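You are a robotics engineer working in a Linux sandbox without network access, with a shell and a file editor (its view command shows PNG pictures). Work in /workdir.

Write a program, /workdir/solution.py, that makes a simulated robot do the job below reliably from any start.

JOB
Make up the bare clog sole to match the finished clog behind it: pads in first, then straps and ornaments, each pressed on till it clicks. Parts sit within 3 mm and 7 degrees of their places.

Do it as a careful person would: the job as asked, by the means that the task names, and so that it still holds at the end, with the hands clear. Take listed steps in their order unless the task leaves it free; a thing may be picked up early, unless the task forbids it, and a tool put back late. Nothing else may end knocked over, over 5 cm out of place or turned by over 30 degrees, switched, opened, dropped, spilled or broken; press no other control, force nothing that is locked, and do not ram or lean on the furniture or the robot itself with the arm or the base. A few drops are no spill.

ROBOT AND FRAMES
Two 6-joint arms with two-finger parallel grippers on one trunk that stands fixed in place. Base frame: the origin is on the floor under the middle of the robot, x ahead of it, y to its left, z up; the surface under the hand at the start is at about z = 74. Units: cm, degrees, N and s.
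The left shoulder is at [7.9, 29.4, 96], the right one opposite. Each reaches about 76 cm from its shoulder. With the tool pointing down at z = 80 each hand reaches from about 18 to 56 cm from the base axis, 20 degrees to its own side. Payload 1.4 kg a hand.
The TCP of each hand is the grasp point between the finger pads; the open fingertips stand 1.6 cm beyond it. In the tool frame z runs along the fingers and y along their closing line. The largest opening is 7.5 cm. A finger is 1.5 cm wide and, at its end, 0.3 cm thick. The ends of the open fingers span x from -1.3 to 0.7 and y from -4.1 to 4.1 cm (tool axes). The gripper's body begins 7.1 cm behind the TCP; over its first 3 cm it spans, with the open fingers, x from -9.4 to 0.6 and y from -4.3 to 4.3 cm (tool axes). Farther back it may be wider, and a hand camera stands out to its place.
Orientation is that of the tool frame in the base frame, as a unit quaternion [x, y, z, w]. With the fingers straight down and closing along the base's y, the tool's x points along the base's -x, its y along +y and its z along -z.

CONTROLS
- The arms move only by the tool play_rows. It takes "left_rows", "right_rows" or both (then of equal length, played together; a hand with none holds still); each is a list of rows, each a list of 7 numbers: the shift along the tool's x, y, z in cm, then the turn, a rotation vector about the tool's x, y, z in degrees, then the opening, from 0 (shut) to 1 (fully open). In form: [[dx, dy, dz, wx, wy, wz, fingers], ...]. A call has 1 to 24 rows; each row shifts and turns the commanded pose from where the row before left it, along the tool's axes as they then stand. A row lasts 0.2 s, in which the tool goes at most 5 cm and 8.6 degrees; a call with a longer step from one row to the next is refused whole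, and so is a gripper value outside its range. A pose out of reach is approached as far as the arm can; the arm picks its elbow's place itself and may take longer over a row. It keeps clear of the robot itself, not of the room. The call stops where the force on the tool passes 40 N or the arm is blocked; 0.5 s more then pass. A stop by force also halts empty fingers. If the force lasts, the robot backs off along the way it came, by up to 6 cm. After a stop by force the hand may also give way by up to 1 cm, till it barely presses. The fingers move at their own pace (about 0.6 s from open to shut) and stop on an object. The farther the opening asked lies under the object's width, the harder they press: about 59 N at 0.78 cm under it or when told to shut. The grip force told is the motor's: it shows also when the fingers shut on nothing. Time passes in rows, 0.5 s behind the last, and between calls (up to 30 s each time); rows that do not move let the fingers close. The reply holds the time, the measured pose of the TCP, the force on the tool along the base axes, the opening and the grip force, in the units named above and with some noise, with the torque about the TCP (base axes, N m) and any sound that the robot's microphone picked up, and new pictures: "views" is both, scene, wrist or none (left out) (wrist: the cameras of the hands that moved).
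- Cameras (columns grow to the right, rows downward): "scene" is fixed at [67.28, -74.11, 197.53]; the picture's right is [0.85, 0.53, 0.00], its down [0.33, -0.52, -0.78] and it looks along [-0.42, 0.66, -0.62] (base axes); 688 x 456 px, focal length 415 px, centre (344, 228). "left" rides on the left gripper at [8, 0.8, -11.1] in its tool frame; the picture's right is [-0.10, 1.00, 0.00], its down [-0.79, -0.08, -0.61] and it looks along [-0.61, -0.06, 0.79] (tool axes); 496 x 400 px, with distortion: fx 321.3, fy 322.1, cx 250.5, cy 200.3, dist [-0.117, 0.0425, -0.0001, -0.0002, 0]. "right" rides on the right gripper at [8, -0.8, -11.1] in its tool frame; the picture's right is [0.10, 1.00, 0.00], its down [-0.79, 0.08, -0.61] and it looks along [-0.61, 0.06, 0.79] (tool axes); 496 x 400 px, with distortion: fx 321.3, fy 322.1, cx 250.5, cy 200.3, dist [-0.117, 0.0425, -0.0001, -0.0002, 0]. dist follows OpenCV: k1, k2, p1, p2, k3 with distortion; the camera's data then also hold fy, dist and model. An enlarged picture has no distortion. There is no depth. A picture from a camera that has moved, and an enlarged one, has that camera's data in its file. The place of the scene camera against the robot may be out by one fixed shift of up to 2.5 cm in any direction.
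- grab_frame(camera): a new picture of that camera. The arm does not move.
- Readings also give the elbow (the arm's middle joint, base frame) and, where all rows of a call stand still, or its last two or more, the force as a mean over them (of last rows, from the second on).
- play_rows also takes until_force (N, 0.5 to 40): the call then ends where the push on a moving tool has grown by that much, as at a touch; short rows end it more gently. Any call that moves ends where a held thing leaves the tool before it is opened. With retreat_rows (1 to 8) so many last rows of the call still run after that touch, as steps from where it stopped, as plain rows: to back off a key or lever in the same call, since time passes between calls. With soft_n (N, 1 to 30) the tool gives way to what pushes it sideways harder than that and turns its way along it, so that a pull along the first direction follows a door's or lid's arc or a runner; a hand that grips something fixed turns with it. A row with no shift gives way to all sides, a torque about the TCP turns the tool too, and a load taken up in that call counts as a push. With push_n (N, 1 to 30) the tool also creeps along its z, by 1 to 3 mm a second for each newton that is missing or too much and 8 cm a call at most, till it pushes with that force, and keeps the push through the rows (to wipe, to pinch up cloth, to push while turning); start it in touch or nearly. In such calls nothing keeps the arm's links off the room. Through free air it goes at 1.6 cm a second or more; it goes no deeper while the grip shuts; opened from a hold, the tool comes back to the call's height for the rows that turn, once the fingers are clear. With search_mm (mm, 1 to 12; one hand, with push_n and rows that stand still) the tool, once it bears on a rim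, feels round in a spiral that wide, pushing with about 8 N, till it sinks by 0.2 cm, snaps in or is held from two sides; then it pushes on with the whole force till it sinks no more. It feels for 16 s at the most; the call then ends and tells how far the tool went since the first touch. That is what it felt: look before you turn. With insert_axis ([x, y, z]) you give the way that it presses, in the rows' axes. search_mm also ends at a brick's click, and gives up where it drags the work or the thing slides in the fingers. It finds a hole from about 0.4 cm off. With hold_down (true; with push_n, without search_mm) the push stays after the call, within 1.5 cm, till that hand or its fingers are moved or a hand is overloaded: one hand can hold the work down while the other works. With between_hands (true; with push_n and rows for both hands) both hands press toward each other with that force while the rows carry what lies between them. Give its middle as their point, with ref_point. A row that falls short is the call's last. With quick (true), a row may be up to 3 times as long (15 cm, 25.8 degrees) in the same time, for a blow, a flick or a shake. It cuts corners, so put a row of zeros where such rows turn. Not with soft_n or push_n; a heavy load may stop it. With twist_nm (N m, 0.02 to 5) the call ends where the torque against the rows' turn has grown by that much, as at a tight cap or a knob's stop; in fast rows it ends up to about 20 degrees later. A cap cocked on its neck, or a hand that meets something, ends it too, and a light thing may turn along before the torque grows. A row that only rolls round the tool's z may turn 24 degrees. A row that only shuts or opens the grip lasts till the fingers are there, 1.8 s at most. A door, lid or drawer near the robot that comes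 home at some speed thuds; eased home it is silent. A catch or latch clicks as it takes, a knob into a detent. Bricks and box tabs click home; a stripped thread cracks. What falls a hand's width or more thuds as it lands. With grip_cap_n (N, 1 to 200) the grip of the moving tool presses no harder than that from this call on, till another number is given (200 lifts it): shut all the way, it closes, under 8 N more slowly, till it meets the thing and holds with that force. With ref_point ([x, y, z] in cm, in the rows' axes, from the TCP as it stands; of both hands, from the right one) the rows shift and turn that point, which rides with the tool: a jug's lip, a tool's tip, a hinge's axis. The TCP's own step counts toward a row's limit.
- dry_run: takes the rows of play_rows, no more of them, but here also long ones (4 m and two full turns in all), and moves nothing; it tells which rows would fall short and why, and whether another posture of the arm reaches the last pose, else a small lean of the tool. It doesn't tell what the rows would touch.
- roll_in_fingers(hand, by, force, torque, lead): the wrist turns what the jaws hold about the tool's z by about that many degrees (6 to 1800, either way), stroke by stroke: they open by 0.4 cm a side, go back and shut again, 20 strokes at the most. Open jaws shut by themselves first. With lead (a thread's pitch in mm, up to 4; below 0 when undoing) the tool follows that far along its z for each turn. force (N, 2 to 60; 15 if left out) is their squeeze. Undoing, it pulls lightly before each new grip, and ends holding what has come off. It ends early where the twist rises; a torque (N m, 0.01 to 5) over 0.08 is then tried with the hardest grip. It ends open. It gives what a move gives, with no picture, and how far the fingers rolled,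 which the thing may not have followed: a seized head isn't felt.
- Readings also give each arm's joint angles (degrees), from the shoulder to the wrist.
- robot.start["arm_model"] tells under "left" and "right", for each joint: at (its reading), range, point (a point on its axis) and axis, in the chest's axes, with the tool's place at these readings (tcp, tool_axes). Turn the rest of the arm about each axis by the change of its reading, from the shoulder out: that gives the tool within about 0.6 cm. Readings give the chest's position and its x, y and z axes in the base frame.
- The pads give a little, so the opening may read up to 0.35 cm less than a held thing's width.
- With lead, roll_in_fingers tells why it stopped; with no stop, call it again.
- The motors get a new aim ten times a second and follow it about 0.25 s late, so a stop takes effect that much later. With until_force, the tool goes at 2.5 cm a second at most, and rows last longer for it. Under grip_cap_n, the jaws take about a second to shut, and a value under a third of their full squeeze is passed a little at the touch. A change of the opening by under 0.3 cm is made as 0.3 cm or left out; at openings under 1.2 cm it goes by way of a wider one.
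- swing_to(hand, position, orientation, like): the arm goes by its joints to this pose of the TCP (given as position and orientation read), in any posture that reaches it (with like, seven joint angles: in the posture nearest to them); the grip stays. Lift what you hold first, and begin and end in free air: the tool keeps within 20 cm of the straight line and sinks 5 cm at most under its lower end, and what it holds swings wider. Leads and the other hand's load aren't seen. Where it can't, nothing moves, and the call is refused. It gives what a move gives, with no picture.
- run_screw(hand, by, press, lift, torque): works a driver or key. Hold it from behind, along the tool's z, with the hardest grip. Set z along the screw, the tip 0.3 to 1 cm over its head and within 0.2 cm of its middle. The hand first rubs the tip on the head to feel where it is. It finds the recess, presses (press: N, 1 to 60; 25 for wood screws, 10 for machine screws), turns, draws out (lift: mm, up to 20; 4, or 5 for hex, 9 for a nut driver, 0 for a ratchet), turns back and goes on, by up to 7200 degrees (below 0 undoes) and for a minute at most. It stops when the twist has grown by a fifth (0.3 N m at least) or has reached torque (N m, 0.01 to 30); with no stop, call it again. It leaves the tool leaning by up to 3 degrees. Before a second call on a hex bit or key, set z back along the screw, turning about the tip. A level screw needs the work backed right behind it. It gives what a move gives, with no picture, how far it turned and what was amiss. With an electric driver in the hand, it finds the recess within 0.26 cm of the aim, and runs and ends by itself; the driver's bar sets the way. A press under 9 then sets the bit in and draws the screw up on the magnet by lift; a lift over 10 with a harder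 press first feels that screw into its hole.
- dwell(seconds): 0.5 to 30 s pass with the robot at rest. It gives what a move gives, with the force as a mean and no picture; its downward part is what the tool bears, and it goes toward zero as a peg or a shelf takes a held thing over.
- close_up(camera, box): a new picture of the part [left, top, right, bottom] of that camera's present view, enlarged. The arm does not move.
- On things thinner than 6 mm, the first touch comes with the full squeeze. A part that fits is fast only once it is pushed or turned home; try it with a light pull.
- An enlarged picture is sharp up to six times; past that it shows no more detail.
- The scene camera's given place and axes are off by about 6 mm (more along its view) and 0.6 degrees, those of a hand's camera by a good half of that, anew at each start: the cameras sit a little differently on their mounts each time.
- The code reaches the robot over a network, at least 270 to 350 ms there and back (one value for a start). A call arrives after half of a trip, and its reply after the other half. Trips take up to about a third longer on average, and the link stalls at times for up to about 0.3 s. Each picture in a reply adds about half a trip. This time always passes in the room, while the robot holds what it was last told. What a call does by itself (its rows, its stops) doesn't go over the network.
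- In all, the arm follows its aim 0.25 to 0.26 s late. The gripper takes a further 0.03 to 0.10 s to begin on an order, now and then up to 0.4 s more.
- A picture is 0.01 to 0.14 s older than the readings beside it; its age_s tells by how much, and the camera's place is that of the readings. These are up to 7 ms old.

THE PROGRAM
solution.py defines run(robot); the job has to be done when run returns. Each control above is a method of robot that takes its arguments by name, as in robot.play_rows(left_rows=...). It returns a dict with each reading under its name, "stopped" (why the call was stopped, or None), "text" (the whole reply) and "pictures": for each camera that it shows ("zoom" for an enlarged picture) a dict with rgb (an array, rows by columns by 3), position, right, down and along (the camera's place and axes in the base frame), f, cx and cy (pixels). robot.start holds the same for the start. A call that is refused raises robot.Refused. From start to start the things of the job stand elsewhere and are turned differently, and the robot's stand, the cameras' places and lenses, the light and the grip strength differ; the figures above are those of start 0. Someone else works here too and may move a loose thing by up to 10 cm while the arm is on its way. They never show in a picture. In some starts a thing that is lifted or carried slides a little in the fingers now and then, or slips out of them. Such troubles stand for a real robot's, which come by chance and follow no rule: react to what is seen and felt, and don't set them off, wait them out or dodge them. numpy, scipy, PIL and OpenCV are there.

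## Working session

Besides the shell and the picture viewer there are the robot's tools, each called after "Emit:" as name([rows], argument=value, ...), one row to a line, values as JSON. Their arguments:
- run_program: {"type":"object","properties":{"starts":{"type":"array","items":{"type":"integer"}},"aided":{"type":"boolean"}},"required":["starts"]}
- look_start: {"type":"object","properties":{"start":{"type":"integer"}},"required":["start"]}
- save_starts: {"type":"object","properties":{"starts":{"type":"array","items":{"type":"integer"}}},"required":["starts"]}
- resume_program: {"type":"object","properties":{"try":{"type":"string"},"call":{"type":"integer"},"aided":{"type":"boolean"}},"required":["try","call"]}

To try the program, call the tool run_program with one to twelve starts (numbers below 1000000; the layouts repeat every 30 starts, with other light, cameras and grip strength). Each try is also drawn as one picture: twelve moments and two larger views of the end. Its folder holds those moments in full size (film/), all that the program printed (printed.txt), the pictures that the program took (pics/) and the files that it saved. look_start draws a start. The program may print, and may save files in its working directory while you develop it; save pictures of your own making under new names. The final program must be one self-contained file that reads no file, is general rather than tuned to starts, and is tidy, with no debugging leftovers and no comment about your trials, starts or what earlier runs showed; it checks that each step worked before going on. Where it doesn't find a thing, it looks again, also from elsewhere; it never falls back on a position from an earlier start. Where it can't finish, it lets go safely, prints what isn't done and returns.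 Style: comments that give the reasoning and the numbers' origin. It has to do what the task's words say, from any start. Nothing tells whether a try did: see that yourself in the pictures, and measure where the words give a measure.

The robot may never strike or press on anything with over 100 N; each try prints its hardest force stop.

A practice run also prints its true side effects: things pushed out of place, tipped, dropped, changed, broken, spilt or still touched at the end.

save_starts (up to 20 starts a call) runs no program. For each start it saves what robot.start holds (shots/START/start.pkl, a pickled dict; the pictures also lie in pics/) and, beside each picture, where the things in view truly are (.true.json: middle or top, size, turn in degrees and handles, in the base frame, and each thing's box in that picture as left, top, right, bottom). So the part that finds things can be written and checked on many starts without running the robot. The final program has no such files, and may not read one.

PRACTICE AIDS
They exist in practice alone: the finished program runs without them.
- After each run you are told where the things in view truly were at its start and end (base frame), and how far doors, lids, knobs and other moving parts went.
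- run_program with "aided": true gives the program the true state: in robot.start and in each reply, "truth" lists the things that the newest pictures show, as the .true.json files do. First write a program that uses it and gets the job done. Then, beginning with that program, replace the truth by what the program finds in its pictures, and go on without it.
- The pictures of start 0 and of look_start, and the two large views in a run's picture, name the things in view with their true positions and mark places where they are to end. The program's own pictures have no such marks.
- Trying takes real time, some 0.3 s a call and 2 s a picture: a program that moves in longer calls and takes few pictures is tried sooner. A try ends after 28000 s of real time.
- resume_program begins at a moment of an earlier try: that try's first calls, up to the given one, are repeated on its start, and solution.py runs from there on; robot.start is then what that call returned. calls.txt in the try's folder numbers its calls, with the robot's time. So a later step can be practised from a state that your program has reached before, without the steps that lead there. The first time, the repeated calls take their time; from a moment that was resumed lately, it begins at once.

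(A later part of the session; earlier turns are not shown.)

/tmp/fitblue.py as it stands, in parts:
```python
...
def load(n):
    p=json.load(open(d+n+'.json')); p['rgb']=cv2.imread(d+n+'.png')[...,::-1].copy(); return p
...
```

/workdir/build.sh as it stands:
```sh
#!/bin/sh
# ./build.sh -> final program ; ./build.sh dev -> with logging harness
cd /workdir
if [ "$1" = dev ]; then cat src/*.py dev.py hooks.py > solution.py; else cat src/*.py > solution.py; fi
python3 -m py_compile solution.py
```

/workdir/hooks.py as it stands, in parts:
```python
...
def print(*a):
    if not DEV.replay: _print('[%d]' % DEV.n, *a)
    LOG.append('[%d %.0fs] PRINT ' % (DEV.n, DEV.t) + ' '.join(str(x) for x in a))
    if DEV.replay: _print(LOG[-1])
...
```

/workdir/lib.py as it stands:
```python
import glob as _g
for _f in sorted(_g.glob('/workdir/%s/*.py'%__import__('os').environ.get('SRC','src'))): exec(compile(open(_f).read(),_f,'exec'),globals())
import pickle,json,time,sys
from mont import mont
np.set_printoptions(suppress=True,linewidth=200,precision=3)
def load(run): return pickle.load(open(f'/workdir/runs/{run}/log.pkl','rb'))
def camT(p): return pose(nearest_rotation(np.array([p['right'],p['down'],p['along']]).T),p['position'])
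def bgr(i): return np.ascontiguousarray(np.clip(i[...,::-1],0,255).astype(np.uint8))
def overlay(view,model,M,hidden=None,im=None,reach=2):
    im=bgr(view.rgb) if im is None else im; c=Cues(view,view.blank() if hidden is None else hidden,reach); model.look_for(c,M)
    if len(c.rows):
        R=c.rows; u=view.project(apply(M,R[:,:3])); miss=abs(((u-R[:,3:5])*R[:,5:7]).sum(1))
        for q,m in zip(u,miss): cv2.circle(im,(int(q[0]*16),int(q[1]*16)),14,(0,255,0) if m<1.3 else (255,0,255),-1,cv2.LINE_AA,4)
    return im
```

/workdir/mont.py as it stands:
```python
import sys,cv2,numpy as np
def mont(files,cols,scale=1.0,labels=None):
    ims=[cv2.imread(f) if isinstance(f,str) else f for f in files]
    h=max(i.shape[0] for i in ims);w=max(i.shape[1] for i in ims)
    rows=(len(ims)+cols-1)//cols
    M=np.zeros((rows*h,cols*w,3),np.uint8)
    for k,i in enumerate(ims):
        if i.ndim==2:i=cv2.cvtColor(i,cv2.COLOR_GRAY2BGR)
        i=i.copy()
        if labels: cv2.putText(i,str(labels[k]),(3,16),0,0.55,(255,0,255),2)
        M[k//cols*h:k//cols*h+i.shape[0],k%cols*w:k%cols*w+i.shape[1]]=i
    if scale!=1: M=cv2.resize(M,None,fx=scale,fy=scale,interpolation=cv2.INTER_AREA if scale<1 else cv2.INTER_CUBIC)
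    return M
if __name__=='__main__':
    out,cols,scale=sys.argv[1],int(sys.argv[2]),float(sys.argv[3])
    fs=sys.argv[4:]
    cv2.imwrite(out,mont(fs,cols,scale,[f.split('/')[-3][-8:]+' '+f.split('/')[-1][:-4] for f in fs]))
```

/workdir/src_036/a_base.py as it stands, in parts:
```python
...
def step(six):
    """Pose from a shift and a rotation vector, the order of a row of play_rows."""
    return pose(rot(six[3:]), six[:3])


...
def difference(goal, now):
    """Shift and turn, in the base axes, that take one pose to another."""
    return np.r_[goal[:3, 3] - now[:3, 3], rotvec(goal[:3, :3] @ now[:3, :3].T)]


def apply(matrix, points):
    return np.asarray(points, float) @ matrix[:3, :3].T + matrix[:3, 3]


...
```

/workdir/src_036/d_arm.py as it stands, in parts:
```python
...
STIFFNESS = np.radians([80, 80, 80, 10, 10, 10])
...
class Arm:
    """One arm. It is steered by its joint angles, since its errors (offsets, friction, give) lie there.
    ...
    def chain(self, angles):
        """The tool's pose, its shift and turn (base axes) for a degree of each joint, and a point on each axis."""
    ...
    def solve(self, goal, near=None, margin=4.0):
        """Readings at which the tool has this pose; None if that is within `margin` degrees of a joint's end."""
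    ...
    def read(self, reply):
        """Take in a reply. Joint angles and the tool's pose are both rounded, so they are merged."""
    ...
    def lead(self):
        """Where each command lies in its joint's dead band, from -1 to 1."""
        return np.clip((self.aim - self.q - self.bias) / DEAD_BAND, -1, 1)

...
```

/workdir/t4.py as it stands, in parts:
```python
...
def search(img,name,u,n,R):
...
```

View /workdir/v/a.png

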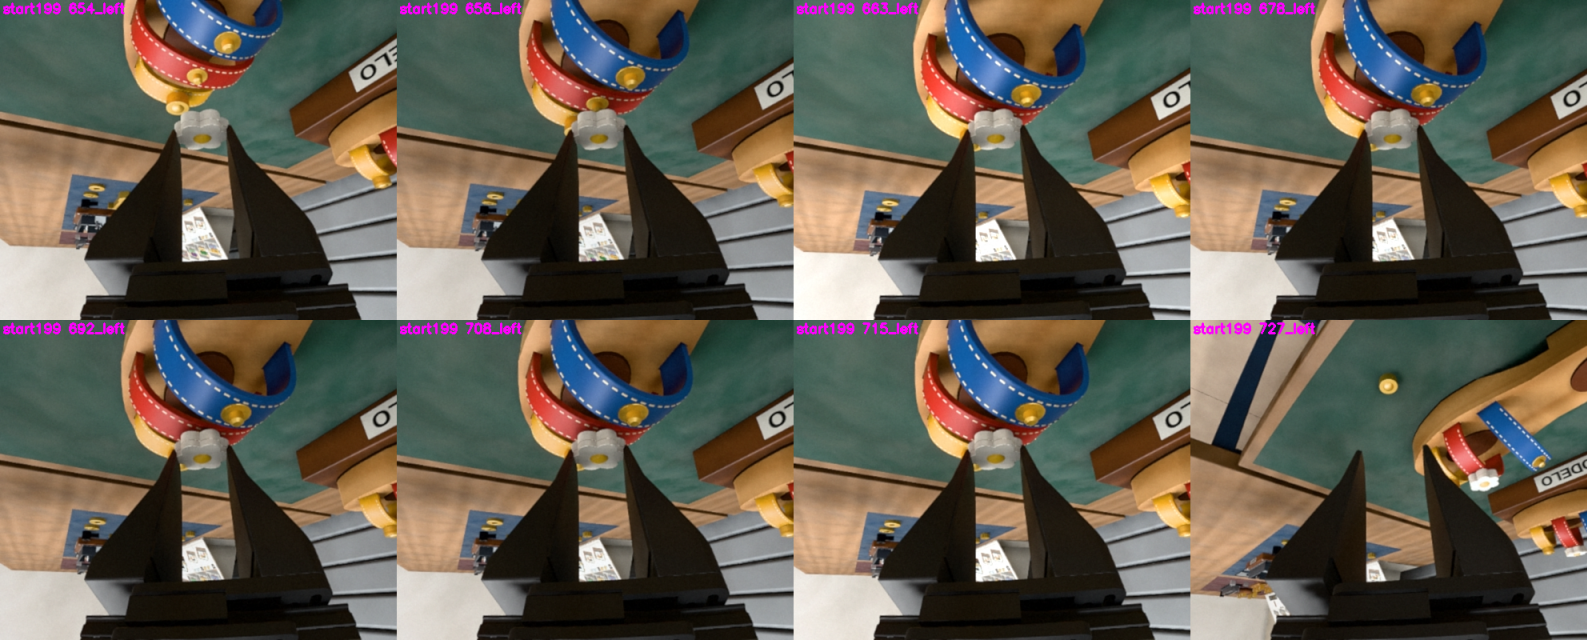

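```bash
cd /workdir && cat sm.sh; cat t62.py; grep -n "" runs/038_start199/log.txt | sed -n '/MOVE flower/,/MOVE brass/p' | cut -c1-170 | head -80
```

```text
#!/bin/sh
# short summary of runs
for r in "$@"; do echo "== $r"; grep -E "calib|PATTERN|MOVE|PRINT|IN |PRESS|TOUCH|LIFT|MEASURE|GONE|EXC|missing|TEXT" runs/$r/log.txt | grep -v "heard: snap" | sed -E 's/ [0-9]+s\]/]/; s/scores.*vs/vs/; s/ornament//; s/ +/ /g' | cut -c1-150; done
import pickle,sys,numpy as np
np.set_printoptions(suppress=True,linewidth=200,precision=2)
R=pickle.load(open('runs/%s/replies.pkl'%sys.argv[1],'rb'))
for i in range(int(sys.argv[2]),int(sys.argv[3])+1):
    nm,kw,d=R[i]
    side='left' if 'left_rows' in kw or kw.get('camera')=='left' else 'right'
    rows=kw.get(side+'_rows')
    print(i,nm,d.get('time_s'),side,'rows',None if rows is None else len(rows), '' if rows is None else np.sum(rows,0)[:6], d.get(side+'_position'), d.get(side+'_joint angles'), d.get(side+'_wrist_force'))
233:[529 840s] MOVE flower ornament [41.84 -7.95] lean 0 left tilt 30 width 2.7 home
234:[533 848s]   confirm flower ornament [41.72 -8.14 74.27] lean 1 vs truth [ 0.13 -0.69  0.31] yaw 12.3/-78.0 tilt 0
235:[536 853s]   confirm flower ornament [41.69 -8.14 74.39] lean 1 vs truth [ 0.09 -0.71  0.4 ] yaw 12.4/-78.0 tilt 0
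236:[545 864s]   touch_down True load 4.2 
237:[545 864s]   felt z 74.20 seen 74.35
238:[549 868s]   settle True steps 4 [-0.    0.07  0.01  0.08  0.19  0.02]
239:[550 871s]   gripped gap 2.62 of 2.70
240:[553 874s]   held gap 2.62 [-0.15 -0.01  0.08 -0.12 -1.72  0.08] score 0.91 vs truth [-0.   -0.89  0.2 ] yaw 12.3/-78.0 tilt 1
241:[557 881s]   held gap 2.62 [-0.13 -0.02  0.07 -0.16 -1.89  0.13] score 0.82 vs truth [ 0.38 -0.66  0.12] yaw 63.2/-27.0 tilt 1
242:[557 881s]   sole [54.25  8.   77.47] -86.9 score 0.90 vs truth [ 0.35 -0.41  0.07] yaw -86.9/-87.0 tilt 0
243:[559 885s]   sole [54.23  7.96 77.43] -87.1 score 0.93 vs truth [ 0.32 -0.46  0.03] yaw -87.1/-87.0 tilt 0
244:[562 888s]   held gap 2.62 [-0.14 -0.02  0.07 -0.18 -1.86  0.15] score 0.85 vs truth [ 0.32 -0.61  0.05] yaw 62.9/-27.0 tilt 1
245:[562 888s]   sole [54.23  8.05 77.43] -87.1 score 0.91 vs truth [ 0.33 -0.37  0.03] yaw -87.1/-87.0 tilt 0
246:[562 888s]     off [-0.13 -0.1   1.18 -0.52  0.16 -0.01] load 1.2
247:[563 890s]     off [-0.16 -0.07  1.1  -0.43  0.24 -0.04] load 1.0
248:[564 891s]     off [-0.15 -0.02  0.77 -0.1   0.21 -0.13] load 1.3
249:[565 892s]     off [-0.13  0.01  0.69  0.01  0.18 -0.11] load 0.4
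250:[566 893s]     off [ 0.03  0.01  0.65  0.01  0.15 -0.03] load 0.5
251:[569 896s]   held gap 2.62 [-0.14 -0.02  0.07 -0.24 -1.84  0.08] score 0.86 vs truth [ 0.38 -0.68  0.08] yaw 63.2/-27.0 tilt 1
252:[569 896s]   sole [54.19  8.03 77.44] -87.0 score 0.90 vs truth [ 0.29 -0.39  0.04] yaw -87.0/-87.0 tilt 0
253:[569 896s]     off [ 0.23 -0.01  0.51 -0.02 -0.35  0.24] load 1.7
254:[570 897s]     off [ 0.23 -0.03  0.53 -0.05 -0.35  0.24] load -0.1
255:[571 898s]     off [ 0.17  0.01  0.49 -0.07 -0.26  0.17] load 0.5
256:[572 900s]     off [ 0.16 -0.    0.46 -0.11 -0.26  0.16] load 3.5
257:[573 901s]     off [-0.01 -0.03  0.48 -0.2   0.22 -0.07] load 0.7
258:[576 903s]   held gap 2.62 [-0.14 -0.02  0.07 -0.22 -1.85  0.13] score 0.87 vs truth [ 0.35 -0.68  0.03] yaw 62.7/-27.0 tilt 1
259:[576 903s]   sole [54.19  8.04 77.45] -87.0 score 0.91 vs truth [ 0.28 -0.38  0.05] yaw -87.0/-87.0 tilt 0
260:[576 903s]     off [-0.12 -0.04  0.45 -0.24  0.19 -0.29] load 0.7
261:[577 905s]     off [-0.12 -0.1   0.42 -0.4   0.18 -0.29] load 0.1
262:[578 906s]     off [-0.12 -0.07  0.37 -0.34  0.19 -0.29] load 0.8
263:[579 908s]     off [-0.07 -0.09  0.28 -0.33  0.05 -0.22] load 0.3
264:[580 909s]     off [-0.07 -0.07  0.25 -0.34  0.05 -0.22] load 1.1
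265:[580 909s] IN flower ornament True steps 20
266:[585 914s]   touch_down True load 4.3 
267:[587 917s]    TEXT heard: snap
268:[588 918s] PRESS [7, 11, 2] CLICK 
269:[588 918s]   let go, load 2.3 gap 2.62
270:[591 924s] MOVE brass ornament [42.32  2.71] lean 0 left tilt 23 width 1.7 home
```

```bash
cd /workdir && cat > t80.py <<'E'
# ornament seating statistics from dev logs
import pickle,sys,glob,re,numpy as np
from scipy.spatial.transform import Rotation as Ro
np.set_printoptions(suppress=True,linewidth=200,precision=2)
rows=[]
for run in sorted(sum([glob.glob('runs/%s*'%k) for k in sys.argv[1:]],[])):
    try: L=open(run+'/log.txt').read().split('\n'); R=pickle.load(open(run+'/replies.pkl','rb'))
    except Exception: continue
    mv=None
    for k,l in enumerate(L):
        m=re.match(r'\[(\d+) \d+s\] (.*)',l)
        if not m: continue
        n,t=int(m.group(1)),m.group(2)
        if t.startswith('MOVE'): mv=t; side='left' if ' left ' in t else 'right'; tilt=int(re.search(r'tilt (\d+)',t).group(1))
        if t.startswith('IN '): nin=n; steps=int(t.split()[-1]); name=t.split()[1]; ok=t.split()[-3]
        if t.startswith('PRESS'): npress=n; press=t
        if t.startswith('  let go') and mv and ' home' in mv and 'nin' in dir() and n-nin<45 and n>=nin:
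            def tip(i):
                d=R[i][2]
                while side+'_position' not in d: i-=1; d=R[i][2]
                return np.array(d[side+'_position'])+Ro.from_quat(d[side+'_orientation']).apply([0,0,1.4])
            a,b,c,d_,e=tip(nin-steps),tip(nin),tip(n),tip(n+1),tip(n+2)
            rows.append((run[5:],name,side,tilt,steps,np.linalg.norm((b-a)[:2]),np.linalg.norm((c-b)[:2]),np.linalg.norm((d_-c)[:2]),np.linalg.norm((e-d_)[:2]),(e-c)[2],R[n][2][side+'_wrist_force'],n))
for r in rows:
    if r[6]>0.35 or r[7]+r[8]>0.25 or (r[4]>45 and r[1] in('brass','flower')): print('%s %-7s %-5s tilt %2d steps %2d feel %.2f press %.2f relax %.2f open %.2f dz %.2f'%r[:10],r[10],r[11])
for kind in (('brass','flower'),('yellow','red','blue'),('long','round')):
    A=np.array([r[4:10] for r in rows if r[1] in kind]); print(kind,len(A)); print(' median',np.median(A,0),' 90%',np.percentile(A,90,axis=0),' max',A.max(0))
E
python3 t80.py 033 034 035 038
```

```text
033_start33 round   left  tilt  0 steps 10 feel 0.34 press 0.05 relax 0.15 open 0.36 dz 0.06 [1.6, -0.7, 4.4] 235
033_start42 round   left  tilt  0 steps  9 feel 0.36 press 0.02 relax 0.06 open 0.27 dz 0.03 [0.7, 0.0, 3.7] 243
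033_start51 brass   left  tilt 30 steps 86 feel 0.18 press 17.41 relax 0.15 open 0.10 dz 0.00 [-5.2, 1.1, 4.0] 716
034_start43 brass   right tilt 35 steps 88 feel 0.25 press 15.32 relax 0.04 open 0.01 dz 0.03 [-1.1, -0.4, 4.4] 750
034_start49 long    left  tilt 30 steps 11 feel 0.04 press 0.02 relax 0.32 open 4.42 dz 6.69 [-2.9, 2.0, 3.5] 172
034_start51 brass   left  tilt 30 steps 76 feel 0.49 press 0.09 relax 0.04 open 0.02 dz 0.01 [-4.3, 2.2, 0.1] 674
034_start73 red     left  tilt 30 steps  3 feel 0.10 press 0.23 relax 0.09 open 0.18 dz 0.09 [-5.8, 4.1, -2.2] 439
034_start73 brass   right tilt 35 steps 86 feel 0.22 press 14.87 relax 0.06 open 0.01 dz 0.02 [-0.7, 0.4, 3.9] 632
034_start81 brass   left  tilt 30 steps 16 feel 0.08 press 17.54 relax 0.04 open 0.01 dz -0.01 [-0.9, 0.2, 3.8] 624
034_start97 yellow  left  tilt 23 steps 19 feel 0.36 press 0.20 relax 0.04 open 0.44 dz 1.05 [2.7, -2.5, 2.7] 361
034_start97 brass   right tilt 23 steps 10 feel 0.28 press 0.13 relax 0.09 open 0.16 dz 0.12 [8.2, 2.8, 2.3] 623
035_start124 round   left  tilt  0 steps 10 feel 0.18 press 0.11 relax 0.01 open 0.26 dz 0.07 [-0.4, 0.3, 3.1] 238
035_start124 flower  left  tilt 16 steps 10 feel 0.49 press 11.49 relax 0.02 open 0.05 dz 0.01 [-1.1, 1.8, -0.6] 592
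035_start125 blue    left  tilt  8 steps 31 feel 0.31 press 0.47 relax 0.04 open 0.02 dz 0.00 [-2.2, 0.3, -0.8] 460
035_start129 round   right tilt 23 steps 10 feel 0.32 press 0.07 relax 0.03 open 0.30 dz 0.05 [1.5, 2.1, 4.1] 198
035_start130 long    left  tilt  1 steps  9 feel 0.19 press 0.20 relax 0.14 open 0.45 dz 0.09 [2.1, -1.9, 3.2] 105
035_start131 yellow  left  tilt  0 steps  9 feel 0.39 press 0.07 relax 0.09 open 0.24 dz -0.22 [-3.5, 3.2, 0.0] 362
035_start136 brass   left  tilt  0 steps 10 feel 0.29 press 0.05 relax 0.07 open 0.19 dz -0.20 [1.0, -0.7, -0.1] 507
035_start136 flower  left  tilt  0 steps 16 feel 0.18 press 14.28 relax 0.01 open 0.03 dz 0.02 [-2.2, 0.9, 3.1] 596
('brass', 'flower') 111
 median [11.    0.24  0.07  0.04  0.03  0.01]  90% [25.    0.45  0.13  0.1   0.1   0.04]  max [88.    0.62 17.54  0.15  0.19  0.22]
('yellow', 'red', 'blue') 105
 median [11.    0.22  0.09  0.04  0.03  0.  ]  90% [16.6   0.39  0.17  0.1   0.11  0.05]  max [31.    0.8   0.47  0.15  0.44  1.05]
('long', 'round') 70
 median [10.    0.26  0.05  0.04  0.05  0.05]  90% [16.3   0.42  0.15  0.14  0.21  0.08]  max [53.    0.56  0.22  0.32  4.42  6.69]
```

```bash
cd /workdir && cat > t81.py <<'E'
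# lateral lead / force during feel_in of an episode
import pickle,sys,re,numpy as np
from scipy.spatial.transform import Rotation as Ro
np.set_printoptions(suppress=True,linewidth=200,precision=2)
run,a,b=sys.argv[1],int(sys.argv[2]),int(sys.argv[3]); ev=int(sys.argv[4]) if len(sys.argv)>4 else 1
R=pickle.load(open('runs/%s/replies.pkl'%run,'rb')); L=open('runs/%s/log.txt'%run).read().split('\n')
k=0
for l in L:
    m=re.match(r'\[(\d+) \d+s\] (.*)',l)
    if not m or not a<=int(m.group(1))<=b: continue
    n,t=int(m.group(1)),m.group(2).strip()
    if t.startswith('off'):
        k+=1
        if k%ev: continue
        i=n
        while R[i][0]!='play_rows': i-=1
        side='left' if 'left_rows' in R[i][1] else 'right'; d=R[i][2]
        print(n,re.sub(r' +',' ',t)[:22],'F',d[side+'_wrist_force'],'p',d[side+'_position'])
    elif t.startswith(('PRESS','IN','PRINT','MOVE')): print(n,t[:100])
    elif t.startswith('held') and k%(3*ev)==0: print(n,'   held',t[t.find('vs truth'):][:30])
    elif t.startswith('sole') and k%(3*ev)==0: print(n,'   ',t[:30],t[t.find('vs truth'):][:30])
E
grep -n "IN brass.*steps [5-9][0-9]\|IN flower.*steps [3-9][0-9]" runs/03[345]*/log.txt; grep "IN brass.*steps [34][0-9]" runs/03[345]*/log.txt
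```

```text
runs/033_start51/log.txt:316:[699 1020s] IN brass ornament False steps 86
runs/034_start103/log.txt:245:[614 959s] IN flower ornament True steps 30
runs/034_start43/log.txt:362:[733 1037s] IN brass ornament False steps 88
runs/034_start51/log.txt:281:[665 960s] IN brass ornament True steps 76
runs/034_start73/log.txt:302:[611 946s] IN brass ornament False steps 86
runs/034_start67/log.txt:[634 944s] IN brass ornament True steps 39
runs/034_start97/log.txt:[753 1127s] IN brass ornament True steps 34
runs/035_start129/log.txt:[670 941s] IN brass ornament True steps 30
```

```bash
cd /workdir && python3 t81.py 033_start51 600 705 3; echo; python3 t81.py 034_start43 640 735 3
```

```text
606    held vs truth [ 0.53 -1.33  0.45] y
610    held vs truth [ 0.6  -0.83  0.12] y
610     sole [59.68 17.46 77.59] -106. vs truth [ 0.39 -0.65  0.19] y
612     sole [59.7  17.42 77.59] -107. vs truth [ 0.41 -0.69  0.19] y
615    held vs truth [ 0.52 -0.94  0.16] y
615     sole [59.66 17.4  77.59] -107. vs truth [ 0.37 -0.71  0.19] y
617 off [ 0.11 0.03 1.02 0 F [0.3, 0.0, 0.2] p [56.94, 10.39, 82.68]
622 off [-0.09 -0. 0.43 0. F [-2.3, 0.3, 0.9] p [56.83, 10.44, 82.08]
625 off [-0.09 0. 0.38 0.0 F [0.3, -0.2, 3.1] p [56.84, 10.45, 82.06]
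630 off [ 0.39 -0.29 0.59  F [-3.9, 1.9, -0.7] p [57.27, 10.18, 82.17]
633 off [-0.02 -0.06 0.44  F [-2.4, 1.6, -0.4] p [56.82, 10.24, 82.08]
638 off [ 0.02 -0.07 0.44  F [-0.7, 0.0, 1.2] p [56.93, 10.39, 82.08]
643 off [ 0.02 -0.07 0.43  F [-2.3, 0.7, 2.7] p [56.94, 10.47, 82.05]
646 off [ 0.05 -0.04 0.44  F [-6.1, 2.1, 2.5] p [56.92, 10.45, 82.03]
653 PRESS [6, 10, 0] no click
653 off [ 0.14 -0.09 0.46  F [-1.8, 0.3, -0.3] p [57.11, 10.44, 82.09]
656 off [ 0.16 -0.1 0.45 - F [0.7, 0.2, 2.0] p [57.1, 10.46, 82.07]
661 off [ 0.21 -0.07 0.35  F [2.0, -0.5, -0.6] p [57.16, 10.53, 82.02]
666 off [-0.27 0.4 0.45 0. F [0.7, -0.1, -1.7] p [56.62, 10.83, 82.17]
669 off [-0.17 0.35 0.46 0 F [-3.3, 1.6, -0.8] p [56.71, 10.77, 82.14]
674 off [ 0.17 0.01 0.64 - F [3.5, -2.3, 0.3] p [57.09, 10.45, 82.28]
677 off [ 0.03 0.11 0.61 - F [-5.9, 2.2, 0.4] p [56.95, 10.52, 82.27]
680    held vs truth [ 0.55 -0.89  0.08] y
680     sole [59.66 17.45 77.54] -106. vs truth [ 0.37 -0.65  0.14] y
682 off [ 0.07 0.06 0.5 -0 F [0.7, -0.7, 0.9] p [56.93, 10.43, 82.13]
687 off [ 0.09 0.03 0.43 - F [1.5, -0.3, 2.4] p [56.89, 10.36, 82.04]
690 off [ 0.06 -0.02 0.49  F [4.7, -2.3, 1.0] p [56.86, 10.3, 82.1]
695 off [-0.13 0.12 0.39 0 F [0.1, 0.6, 1.4] p [56.67, 10.32, 82.08]
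698 off [-0.12 -0.1 0.47 - F [-4.3, 2.5, 0.2] p [56.7, 10.11, 82.1]
699 IN brass ornament False steps 86
702 PRINT The brass ornament: it didn't go into its hole.

642    held vs truth [0.33 0.21 0.05] yaw 
642     sole [59.67  7.93 77.45] -92.7 vs truth [0.17 0.23 0.05] yaw 
644     sole [59.69  7.83 77.43] -92.8 vs truth [0.2  0.12 0.03] yaw 
647    held vs truth [0.3  0.16 0.02] yaw 
647     sole [59.64  7.88 77.42] -92.8 vs truth [0.14 0.18 0.02] yaw 
649 off [ 0.07 -0.06 0.68  F [-0.5, 0.4, 0.9] p [58.91, -1.14, 83.13]
654 off [ 0.08 0.05 0.45 - F [-0.3, -0.9, 2.9] p [58.87, -0.8, 82.9]
657 off [ 0.04 0.07 0.42 - F [-2.0, 0.0, 1.5] p [58.91, -0.89, 82.91]
662 off [ 0.08 0.11 0.42 - F [-1.5, -1.0, 1.4] p [58.92, -0.83, 82.89]
665 off [ 0.08 0.22 0.37 0 F [0.6, -0.6, 0.0] p [58.89, -0.66, 82.85]
670 off [-0.11 -0.04 0.44  F [-0.8, -0.4, 0.6] p [58.65, -0.8, 82.95]
675 off [-0.08 -0.04 0.47  F [2.6, 0.0, 3.0] p [58.59, -0.88, 82.91]
678 off [-0.07 -0.02 0.45  F [2.6, 0.9, 4.6] p [58.6, -0.82, 82.86]
683 off [-0.01 0.05 0.47 - F [0.3, 0.2, 3.3] p [58.73, -0.96, 82.87]
686 PRESS [4, 6, 0] no click
688 off [ 0.06 0.18 0.56 0 F [8.7, 4.8, 2.8] p [58.9, -0.96, 83.0]
693 off [0.02 0.08 0.5 0.1 F [1.0, 0.1, 1.0] p [58.81, -1.05, 82.94]
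698 off [0.03 0.06 0.46 0. F [-1.3, -0.7, 1.4] p [58.74, -0.88, 82.9]
701 off [ 0. 0.11 0.47 -0. F [-2.6, 0.0, 0.9] p [58.68, -0.78, 82.91]
706 off [ 0.03 0.04 0.44 0 F [4.7, 2.9, 2.8] p [58.79, -1.03, 82.93]
709 off [ 0. -0.05 0.37 0. F [0.4, 0.6, 0.2] p [58.75, -1.08, 82.9]
712    held vs truth [ 0.31  0.09 -0.09] y
712     sole [59.55  7.8  77.34] -93.2 vs truth [ 0.06  0.1  -0.06] y
714 off [ 0.01 -0.04 0.48  F [0.3, 0.1, 1.4] p [58.7, -1.15, 82.89]
719 PRESS [6, 6, 1] no click
721 off [ 0.01 -0.08 0.46  F [0.7, 0.2, 1.0] p [58.74, -1.21, 82.95]
724 off [ 0.16 -0.14 0.46  F [-1.0, -0.6, 2.4] p [58.83, -1.35, 82.89]
729 off [ 0.28 0. 0.44 0.4 F [-4.2, -2.7, 2.1] p [58.86, -1.02, 82.88]
732 off [ 0.31 0.21 0.45 0 F [-1.9, -2.0, 2.4] p [58.95, -0.87, 82.87]
733 IN brass ornament False steps 88
```

```bash
cd /workdir && python3 t81.py 034_start51 585 675 3; echo; python3 t81.py 034_start73 520 615 3
```

```text
586    held vs truth [ 0.45 -0.71  0.09] y
586     sole [59.61 17.55 77.56] -107. vs truth [ 0.31 -0.55  0.16] y
588     sole [59.61 17.66 77.55] -107. vs truth [ 0.32 -0.44  0.15] y
591    held vs truth [ 0.43 -0.54  0.12] y
591     sole [59.55 17.69 77.53] -107. vs truth [ 0.26 -0.42  0.13] y
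593 off [-0.06 0.13 0.6 0. F [-1.2, 0.2, 1.6] p [56.69, 10.6, 82.25]
598 off [ 0.07 -0.03 0.43  F [-1.6, 0.2, 3.3] p [56.88, 10.53, 82.04]
601 off [ 0.06 -0.01 0.45  F [4.3, -2.0, 3.4] p [56.76, 10.31, 82.06]
606 off [ 0.06 -0.11 0.48  F [-1.8, 1.0, 1.4] p [56.75, 10.25, 82.05]
609 off [ 0.05 -0.12 0.49  F [-3.1, 1.5, 1.7] p [56.75, 10.24, 82.04]
615 PRESS [5, 10, 1] no click
616 off [ 0.03 -0.19 0.5 - F [0.7, -0.1, 1.6] p [56.81, 10.21, 82.08]
621 off [ 0.02 -0.1 0.44 - F [0.8, 0.0, -0.1] p [56.9, 10.44, 82.08]
624 off [ 0.02 -0.1 0.48 - F [0.9, -1.6, 0.4] p [56.91, 10.5, 82.09]
629 off [-0. 0.11 0.39 -0. F [1.8, -1.6, 1.7] p [56.78, 10.63, 82.07]
632 off [ 0.01 0.11 0.4 -0 F [5.1, -2.4, 3.4] p [56.8, 10.59, 82.11]
637 off [ 0.01 -0. 0.43 -0 F [3.3, -0.2, 3.4] p [56.71, 10.3, 82.06]
642 off [-0.13 -0.17 0.43  F [-1.3, 1.4, 2.0] p [56.75, 10.04, 82.08]
645 off [-0.09 -0.24 0.44  F [-5.4, 1.5, 1.3] p [56.89, 10.29, 82.04]
652 PRESS [3, 8, 1] no click
652 off [ 0.06 -0.47 0.51  F [1.3, -0.6, 0.6] p [57.2, 10.3, 82.07]
655 off [ 0.2 -0.15 0.51 - F [1.2, -0.8, -0.4] p [57.05, 10.58, 82.13]
658    held vs truth [ 0.45 -0.67  0.12] y
658     sole [59.58 17.64 77.54] -107. vs truth [ 0.28 -0.46  0.14] y
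660 off [ 0.21 -0.07 0.49  F [-1.3, 0.4, -0.5] p [56.99, 10.39, 82.13]
665 off [ 0.18 -0.27 0.22  F [-3.3, 1.3, 0.3] p [57.1, 10.19, 81.86]
665 IN brass ornament True steps 76
674 PRESS [8, 8, 0] CLICK

522    held vs truth [ 0.47  0.14 -0.01] y
522     sole [59.47  8.01 77.39] -93.3 vs truth [ 0.28  0.11 -0.01] y
524     sole [59.46  7.97 77.35] -93.3 vs truth [ 0.27  0.06 -0.05] y
527    held vs truth [ 0.5   0.15 -0.07] y
527     sole [59.42  7.97 77.36] -93.3 vs truth [ 0.23  0.07 -0.04] y
529 off [-0.1 -0.07 0.71 - F [-2.8, -1.5, 0.7] p [58.4, -0.98, 83.28]
534 off [ 0.11 0.01 0.48 0 F [-0.7, 0.5, 1.7] p [58.58, -0.93, 83.02]
537 off [ 0.03 -0.02 0.55  F [4.9, 2.5, 0.2] p [58.39, -0.78, 83.13]
542 off [-0.07 -0.07 0.43  F [-1.3, -0.8, 0.9] p [58.28, -0.71, 83.01]
545 off [ 0.04 0.1 0.42 0. F [0.6, -0.7, 0.4] p [58.4, -0.6, 83.0]
550 off [ 0.02 0.08 0.46 0 F [1.9, 0.7, 0.3] p [58.39, -0.62, 83.0]
555 off [ 0.07 0.11 0.44 0 F [1.8, 0.2, 2.7] p [58.4, -0.61, 82.96]
558 off [ 0.08 0.11 0.46 0 F [2.1, 1.2, 3.0] p [58.44, -0.67, 82.99]
563 off [ 0.01 0.05 0.49 0 F [7.1, 4.1, 0.4] p [58.37, -0.77, 83.06]
566 off [-0.07 -0.04 0.43  F [2.3, 2.3, 1.3] p [58.37, -0.97, 83.02]
571 off [-0.07 -0.05 0.45  F [-2.5, -0.7, 0.9] p [58.4, -0.99, 82.98]
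576 PRESS [5, 10, 0] no click
578 off [ 0.26 0.07 0.46 0 F [-0.4, 0.8, 0.0] p [58.77, -0.92, 83.03]
581 off [ 0.18 -0. 0.57 0. F [2.2, 1.9, 0.5] p [58.68, -0.99, 83.14]
586 off [ 0.07 -0.07 0.41  F [-3.6, -1.8, 0.9] p [58.45, -0.82, 82.98]
589 off [ 0.15 0.08 0.38 0 F [-0.1, -0.2, 1.5] p [58.57, -0.69, 82.97]
592    held vs truth [ 0.45  0.22 -0.13] y
592     sole [59.36  8.02 77.32] -93.3 vs truth [ 0.06  0.11 -0.08] y
594 off [ 0.24 0.09 0.42 0 F [-0.2, -1.1, 3.4] p [58.57, -0.62, 82.94]
599 off [ 0.02 -0.03 0.44  F [-2.2, -2.2, 0.2] p [58.33, -0.63, 83.03]
602 off [-0.15 0.14 0.5 -0 F [-1.8, -1.9, 0.6] p [58.26, -0.56, 83.07]
607 off [ 0.13 0.33 0.55 0 F [3.4, 2.6, 1.1] p [58.63, -0.61, 83.07]
610 off [ 0.08 0.26 0.48 0 F [0.3, 1.0, 0.9] p [58.57, -0.68, 83.04]
611 IN brass ornament False steps 86
614 PRINT The brass ornament: it didn't go into its hole.
```

```bash
cd /workdir && for r in 039 040 041 042; do echo == $r; cat runs/${r}_start199/printed.txt | cut -c1-600; ls runs/${r}_start199/pics; done; cat runs/042_start199/solution.py | head -30
```

```text
== 039
heard snap force [-3.6, 1.5, 14.1] pos [53.45, 8.1, 82.42] gap 1.92 [25.9, 56.3, 0.0, 56.7, 49.9, 100.4, 27.0]
bare clog sole [53.9, 8.4, 75.7] -87.0 0
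round clog pad [53.4, 16.3, 77.2] -87.0 0
long clog pad [54.4, 3.2, 77.2] -86.0 0
yellow clog strap [54.6, -0.2, 78.6] -87.0 0
brass ornament [42.1, 3.2, 74.4] -84.0 0
red clog strap [54.3, 3.6, 79.2] -87.0 0
flower ornament [41.6, -7.5, 74.4] -78.0 0
blue clog strap [53.8, 7.4, 79.8] -87.0 0
brass ornament [45.2, -12.1, 74.4] -122.0 0
finished clog [77.8, 10.5, 82.8] -90.0 0
549_scene.json
549_scene.png
== 040
heard None force [1.7, -1.6, 0.2] pos [42.9, -6.61, 86.3] gap 3.33 [43.0, 45.2, 0.0, 69.5, 39.9, 80.0, -17.0]
bare clog sole [53.9, 8.4, 75.7] -87.0 0
round clog pad [53.4, 16.3, 77.2] -87.0 0
long clog pad [54.4, 3.2, 77.2] -86.0 0
yellow clog strap [54.6, -0.2, 78.6] -87.0 0
red clog strap [54.3, 3.6, 79.2] -87.0 0
flower ornament [41.6, -7.5, 74.4] -78.0 0
blue clog strap [53.8, 7.4, 79.8] -87.0 0
brass ornament [45.2, -12.1, 74.4] -122.0 0
finished clog [77.8, 10.5, 82.8] -90.0 0
557_scene.json
557_scene.png
== 041
heard None force [1.3, -0.8, 0.0] pos [40.29, 18.29, 87.78] gap 1.54 [17.5, 17.8, 0.0, 107.0, 39.2, 91.8, 18.5]
bare clog sole [52.6, 9.7, 75.7] -90.0 0
round clog pad [52.5, 17.6, 77.2] -90.0 0
long clog pad [52.8, 4.5, 77.2] -89.0 0
yellow clog strap [52.9, 1.1, 78.6] -89.0 0
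brass ornament [40.6, 17.7, 86.7] -46.0 5
red clog strap [52.7, 4.9, 79.2] -89.0 0
flower ornament [52.7, 4.9, 81.9] -27.0 0
blue clog strap [52.4, 9.5, 80.0] -90.0 17
brass ornament [52.9, 1.1, 80.8] -89.0 0
finished clog [77.8, 10.5, 82.8] -90.0 0
769_left.json
769_left.png
770_scene.json
770_scene.png
== 042
heard None force [0.1, -0.8, 0.4] pos [52.01, 6.45, 82.86] [0.463, 0.87, -0.116, 0.126] gap 4.32 [25.0, 58.1, 0.0, 52.0, 55.7, 76.1, -29.4] None
bare clog sole [52.7, 9.5, 75.7] -90.0 0
flower ornament [52.8, 4.7, 81.9] -27.0 0
blue clog strap [52.5, 8.5, 79.8] -90.0 0
Traceback (most recent call last):
  File "solution.py", line 10, in run
    b = t["box"]; x, y = (b[0] + b[2]) // 2, (b[1] + b[3]) // 2
        ~^^^^^^^
KeyError: 'box'
728_scene.json
728_scene.png
729_left.json
729_left.png
def run(robot):
    s = robot.start
    print("heard", s.get("heard"), "force", s.get("left_wrist_force"), "pos", s.get("left_position"), s.get("left_orientation"), "gap", s.get("left_grip_width"), s.get("left_joint angles"), s.get("stopped"))
    r = robot.grab_frame(camera="scene")
    for t in r.get("truth", []):
        if "blue" in t["name"] or "sole" in t["name"] or "flower" in t["name"]:
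            print(t["name"], t["centre"], t["yaw"], t["tilt"])
    robot.grab_frame(camera="left")
    t = [t for t in r["truth"] if "sole" in t["name"]][0]
    b = t["box"]; x, y = (b[0] + b[2]) // 2, (b[1] + b[3]) // 2
    robot.close_up(camera="scene", box=[int(x - 57), int(y - 48), int(x + 57), int(y + 28)])
```

```bash
cd /workdir && cat > probe.py <<'E'
def run(robot):
    s = robot.start
    print("heard", s.get("heard"), "force", s.get("left_wrist_force"), "tq", s.get("left_wrist_torque"), "pos", s.get("left_position"), s.get("left_orientation"), "gap", s.get("left_grip_width"), s.get("left_joint angles"), s.get("stopped"))
    r = robot.grab_frame(camera="scene")
    for t in r.get("truth", []):
        if "blue" in t["name"] or "sole" in t["name"] or "flower" in t["name"]:
            print(t["name"], t["centre"], t["yaw"], t["tilt"])
    robot.grab_frame(camera="left")
E
cp probe.py solution.py
```

```text
(no output)
```

Emit:
resume_program(try="037_start199", call=665, aided=true)

```text
start 199: the program ran to its end; ended at 1029 s after 2 calls; force stops 0; side effects: clog trim vamp is still touched; picture: runs/043_start199/film.png
truly, at the start (base frame, cm): bare clog sole middle [53.9, 8.4, 75.7], turned -86.0 degrees; round clog pad middle [51.4, -9.2, 74.4], turned -116.0 degrees; long clog pad middle [65.2, 3.1, 74.4], turned -80.0 degrees; yellow clog strap middle [61.7, 26.2, 76.2], turned -94.0 degrees; brass ornament middle [42.1, 3.2, 74.4], turned -84.0 degrees; red clog strap middle [61.4, 39.3, 76.8], turned -81.0 degrees; flower ornament middle [41.6, -7.5, 74.4], turned -78.0 degrees; blue clog strap middle [42.9, 21.1, 77.4], turned -125.0 degrees; brass ornament middle [45.2, -12.1, 74.4], turned -122.0 degrees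; red tape gun middle [55.7, 54.2, 76.9], turned 5.0 degrees; small brown carton right bottom flap middle [44.1, 74.5, 74.4], turned to -0.0 degrees (shut 90.0, open 0.0); small brown carton back bottom flap middle [43.7, 78.0, 75.1], turned to 0.0 degrees (shut 90.0, open 0.0); knob rose middle [54.3, -42.0, 74.4], turned -90.0 degrees
truly, at the end (base frame, cm): bare clog sole middle [53.2, 9.0, 75.7], turned -89.0 degrees; round clog pad middle [52.9, 16.9, 77.2], turned -89.0 degrees; long clog pad middle [53.5, 3.8, 77.2], turned -88.0 degrees; yellow clog strap middle [53.6, 0.4, 78.6], turned -89.0 degrees; brass ornament middle [42.1, 3.2, 74.4], turned -84.0 degrees; red clog strap middle [53.4, 4.2, 79.2], turned -88.0 degrees; flower ornament middle [53.4, 4.2, 81.9], turned -27.0 degrees; blue clog strap middle [53.1, 8.0, 79.8], turned -89.0 degrees; brass ornament middle [53.6, 0.4, 80.8], turned -88.0 degrees; finished clog middle [77.8, 10.5, 82.8], turned -90.0 degrees; pattern riser middle [77.8, 10.5, 76.0], turned -90.0 degrees; knob rose middle [54.3, -42.0, 74.4], turned -90.0 degrees; keyhole shield middle [53.8, -48.0, 74.4], turned -90.0 degrees; latch follower middle [54.3, -54.2, 75.1], turned -90.0 degrees; latch bolt middle [60.4, -49.3, 74.9], turned -90.0 degrees
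truly, parts that move: small brown carton right bottom flap turns from 90 (shut) to 0 (open) degrees: -0 at the start, -0 to -0 on the way, -0 at the end; small brown carton back bottom flap turns from 90 (shut) to 0 (open) degrees: 0 at the start, 0 to 0 on the way, 0 at the end
heard snap force [-4.0, 0.2, -1.1] tq [-0.12, -0.2, -0.02] pos [53.54, 5.21, 82.96] [0.467, 0.86, -0.119, 0.167] gap 2.62 [25.3, 58.0, 0.0, 52.8, 50.3, 75.4, -29.2] None
bare clog sole [53.2, 9.0, 75.7] -89.0 0
flower ornament [53.4, 4.2, 81.9] -27.0 1
blue clog strap [53.1, 8.0, 79.8] -89.0 0
```

```bash
cd /workdir && ./build.sh && cat replay.py && nproc && for r in 033_start51 034_start51 035_start129; do cmp <(sed '/dev harness/,$d' runs/$r/solution.py | head -2060) <(cat src/*.py | head -2060) | head -1; done
```

```text
"""python3 replay.py RUN  : run the current src offline on the recorded replies; import for DEV.fits / show()"""
exec(open('/workdir/lib.py').read())
for _f in('dev.py','hooks.py'): exec(compile(open('/workdir/'+_f).read(),_f,'exec'),globals())
class End(BaseException): pass
def dec(r): return {**r,'pictures':{k:{**p,'rgb':cv2.imdecode(p['rgb'],1)} for k,p in r['pictures'].items()}}
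class Fake:
    class Refused(Exception): pass
    def __init__(s,run,upto): s.R=pickle.load(open(f'/workdir/runs/{run}/replies.pkl','rb')); s.start=dec(s.R[0][2]); s.i=0; s.upto=upto
    def __getattr__(s,name):
        def call(**kw):
            s.i+=1
            if s.i>=len(s.R) or s.i>s.upto: raise End
            if s.R[s.i][0]!=name: print('DIVERGED at',s.i,name,s.R[s.i][0]); raise End
            return dec(s.R[s.i][2])
        return call
def replay(r,upto=1e9):
    DEV.replay=True
    try: run(Fake(r,upto))
    except End: pass
def show(calls,out='v/a.png',cols=3,scale=1,best=True):
    ims=[];labs=[]
    for n in calls:
        F=[f for f in DEV.fits if f[0]==n]
        if not F:
            ims.append(bgr(list(DEV.replies[n][2]['pictures'].values())[0]['rgb']));labs.append(n);continue
        im=bgr(F[0][2].view.rgb); by={}
        for f in F:
            k=id(f[1]) if best else id(f)
            if k not in by or f[3].count>=by[k][3].count*.9: by[k]=f
        for _,thing,shot,f,hid in by.values(): overlay(shot.view,thing,f.pose,hid,im)
        ims.append(im); labs.append('%d '%n+' '.join('%.2f'%f[3].score for f in by.values()))
    cv2.imwrite(out,mont(ims,cols,scale,labs))
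if __name__=='__main__':
    calls=[int(c) for c in sys.argv[2:]]
    if calls:
        import io,contextlib
        with contextlib.redirect_stdout(io.StringIO()): replay(sys.argv[1],max(calls))
        show(calls)
    else: replay(sys.argv[1])
2
/dev/fd/63 /dev/fd/62 differ: byte 14611, line 331
/dev/fd/63 /dev/fd/62 differ: byte 14611, line 331
/dev/fd/63 /dev/fd/62 differ: byte 14611, line 331
```

```bash
cd /workdir && cat > t82.py <<'E'
# cumulative command vs wrench-derived lead
from lib import *
import glob
class Rb: pass
def dec(r): return {**r,'pictures':{k:{**p,'rgb':np.zeros((4,4,3))} for k,p in r['pictures'].items()}}
out={}
for run in sorted(sum([glob.glob('runs/%s*'%k) for k in sys.argv[1:]],[])):
    R=pickle.load(open(run+'/replies.pkl','rb')); rb=Rb(); rb.start=dec(R[0][2]); rec=[]
    arms={s:Arm(rb,s) for s in('left','right')}; cmd={s:a.chain(a.q)[0] for s,a in arms.items()}; aim={s:a.q for s,a in arms.items()}
    for i,(nm,kw,d) in enumerate(R):
        if nm!='play_rows': continue
        s='left' if 'left_rows' in kw else 'right'; a=arms[s]; a.read(d); q=aim[s]
        for row in kw[s+'_rows']:
            cmd[s]=cmd[s]@step(row[:6])
            for _ in range(6):
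                T,J,_p=a.chain(q); m=difference(cmd[s],T)
                if np.abs(m).max()<1e-3: break
                ch=np.linalg.solve(J.T@J+1e-6*np.eye(6),J.T@m); q=q+ch*min(1,10/np.abs(ch).max())
        aim[s]=q
        st=bool(d['stopped'] or 'out of reach' in d['text'])
        if st: cmd[s]=a.chain(a.q)[0]; aim[s]=a.q
        T,J,_p=a.chain(a.q); F=np.array(d[s+'_wrist_force']); M=np.array(d[s+'_wrist_torque'])
        told=-(np.degrees(J[:3]).T@F/100+J[3:].T@M)/STIFFNESS
        rec.append(np.r_[i,s=='left',st,len(kw[s+'_rows']),aim[s]-a.q,told,F,a.q])
    out[run[5:]]=np.array(rec)
pickle.dump(out,open('lead.pkl','wb'))
E
time python3 t82.py 033 034 035 038 && python3 - <<'E'
import pickle,numpy as np
np.set_printoptions(suppress=True,linewidth=200,precision=2)
O=pickle.load(open('/workdir/lead.pkl','rb'))
A=np.vstack(list(O.values())); d=A[:,4:10]-A[:,10:16]
print(len(A)); print('median',np.median(d,0)); 
for p in (68,95,99,99.9,100): print(p,np.percentile(abs(d),p,axis=0))
for k,a in O.items():
    d=a[:,4:10]-a[:,10:16]; bad=np.where(abs(d).max(1)>3.5)[0]
    old=np.where(abs(a[:,4:10]).max(1)>4+0.8*abs(a[:,18]))[0]
    if len(bad) or len(old): print(k,'new',a[bad[:6],0],len(bad),'old',a[old[:6],0],len(old), 'stops',a[a[:,2]>0,0])
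E
```

```text
22245
median [-0.01  0.13  0.    0.2  -0.01 -0.  ]
68 [0.35 0.76 0.85 3.76 0.71 0.48]
95 [0.66 1.69 2.35 8.63 1.43 1.14]
99 [ 0.94 14.24 25.3  14.45  1.96  1.66]
99.9 [  1.6   72.95 145.69  72.37   2.75   2.29]
100 [  4.48  96.18 191.3   94.39   4.4    4.93]
033_start30 new [ 6. 13. 22. 23. 24. 25.] 216 old [] 0 stops []
033_start31 new [ 2. 15. 18. 22. 25. 26.] 141 old [] 0 stops []
033_start32 new [ 2.  4. 16. 26. 27. 28.] 209 old [] 0 stops []
033_start33 new [ 3.  4.  5. 22. 24. 25.] 204 old [] 0 stops []
033_start34 new [2. 3. 6. 7. 8. 9.] 209 old [] 0 stops []
033_start35 new [ 7. 17. 22. 23. 41. 42.] 100 old [] 0 stops []
033_start41 new [ 3.  4.  6.  7. 10. 22.] 176 old [] 0 stops []
033_start42 new [ 7. 18. 22. 24. 25. 26.] 172 old [] 0 stops []
033_start46 new [ 1.  3. 16. 22. 23. 24.] 156 old [] 0 stops [ 81. 519.]
033_start47 new [2. 3. 4. 5. 6. 7.] 180 old [] 0 stops []
033_start51 new [ 1.  4.  5.  7. 10. 12.] 441 old [404. 405. 551. 814. 815. 868.] 33 stops [403.]
033_start52 new [ 2.  4. 12. 17. 22. 23.] 196 old [] 0 stops []
034_start103 new [3. 4. 5. 6. 8. 9.] 242 old [] 0 stops []
034_start111 new [ 2.  6. 10. 16. 24. 25.] 274 old [] 0 stops [185.]
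034_start43 new [ 2.  3.  6.  7. 10. 11.] 402 old [436. 437. 964. 965.] 4 stops [227.]
034_start49 new [ 6.  7.  8. 10. 14. 19.] 206 old [] 0 stops [173.]
034_start51 new [2. 3. 4. 5. 6. 8.] 227 old [] 0 stops []
034_start55 new [ 3.  4.  6.  9. 19. 20.] 323 old [] 0 stops [140.]
034_start67 new [ 2.  3.  4.  6. 10. 14.] 310 old [] 0 stops []
034_start73 new [2. 3. 4. 5. 6. 7.] 257 old [] 0 stops []
034_start81 new [ 4.  6. 12. 14. 22. 23.] 211 old [323.] 1 stops []
034_start97 new [ 6.  7.  8.  9. 10. 12.] 537 old [21. 25. 49. 50. 58. 59.] 444 stops [22.]
035_start122 new [ 4.  5.  6. 16. 17. 22.] 227 old [] 0 stops []
035_start124 new [ 4.  5.  6.  7. 12. 13.] 210 old [] 0 stops []
035_start125 new [ 2.  3.  4.  5.  7. 22.] 120 old [] 0 stops []
035_start126 new [ 2.  3.  6. 10. 14. 16.] 194 old [] 0 stops []
035_start128 new [ 4.  5.  6.  7. 18. 19.] 205 old [] 0 stops []
035_start129 new [ 4.  5.  6.  7. 17. 30.] 178 old [] 0 stops []
035_start130 new [ 2.  3.  6.  7. 19. 24.] 199 old [] 0 stops []
035_start131 new [22. 23. 24. 25. 27. 33.] 166 old [] 0 stops []
035_start134 new [ 2.  4.  6. 16. 24. 25.] 186 old [322. 323.] 2 stops []
035_start135 new [ 2.  3.  4.  5. 24. 25.] 222 old [] 0 stops []
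035_start136 new [ 3.  6. 16. 17. 18. 23.] 161 old [] 0 stops []
035_start140 new [ 2.  3.  4.  7. 13. 22.] 192 old [] 0 stops []
038_start199 new [ 4.  7.  8. 13. 17. 25.] 209 old [] 0 stops []
real	0m54.388s
user	0m51.973s
sys	0m1.444s
```

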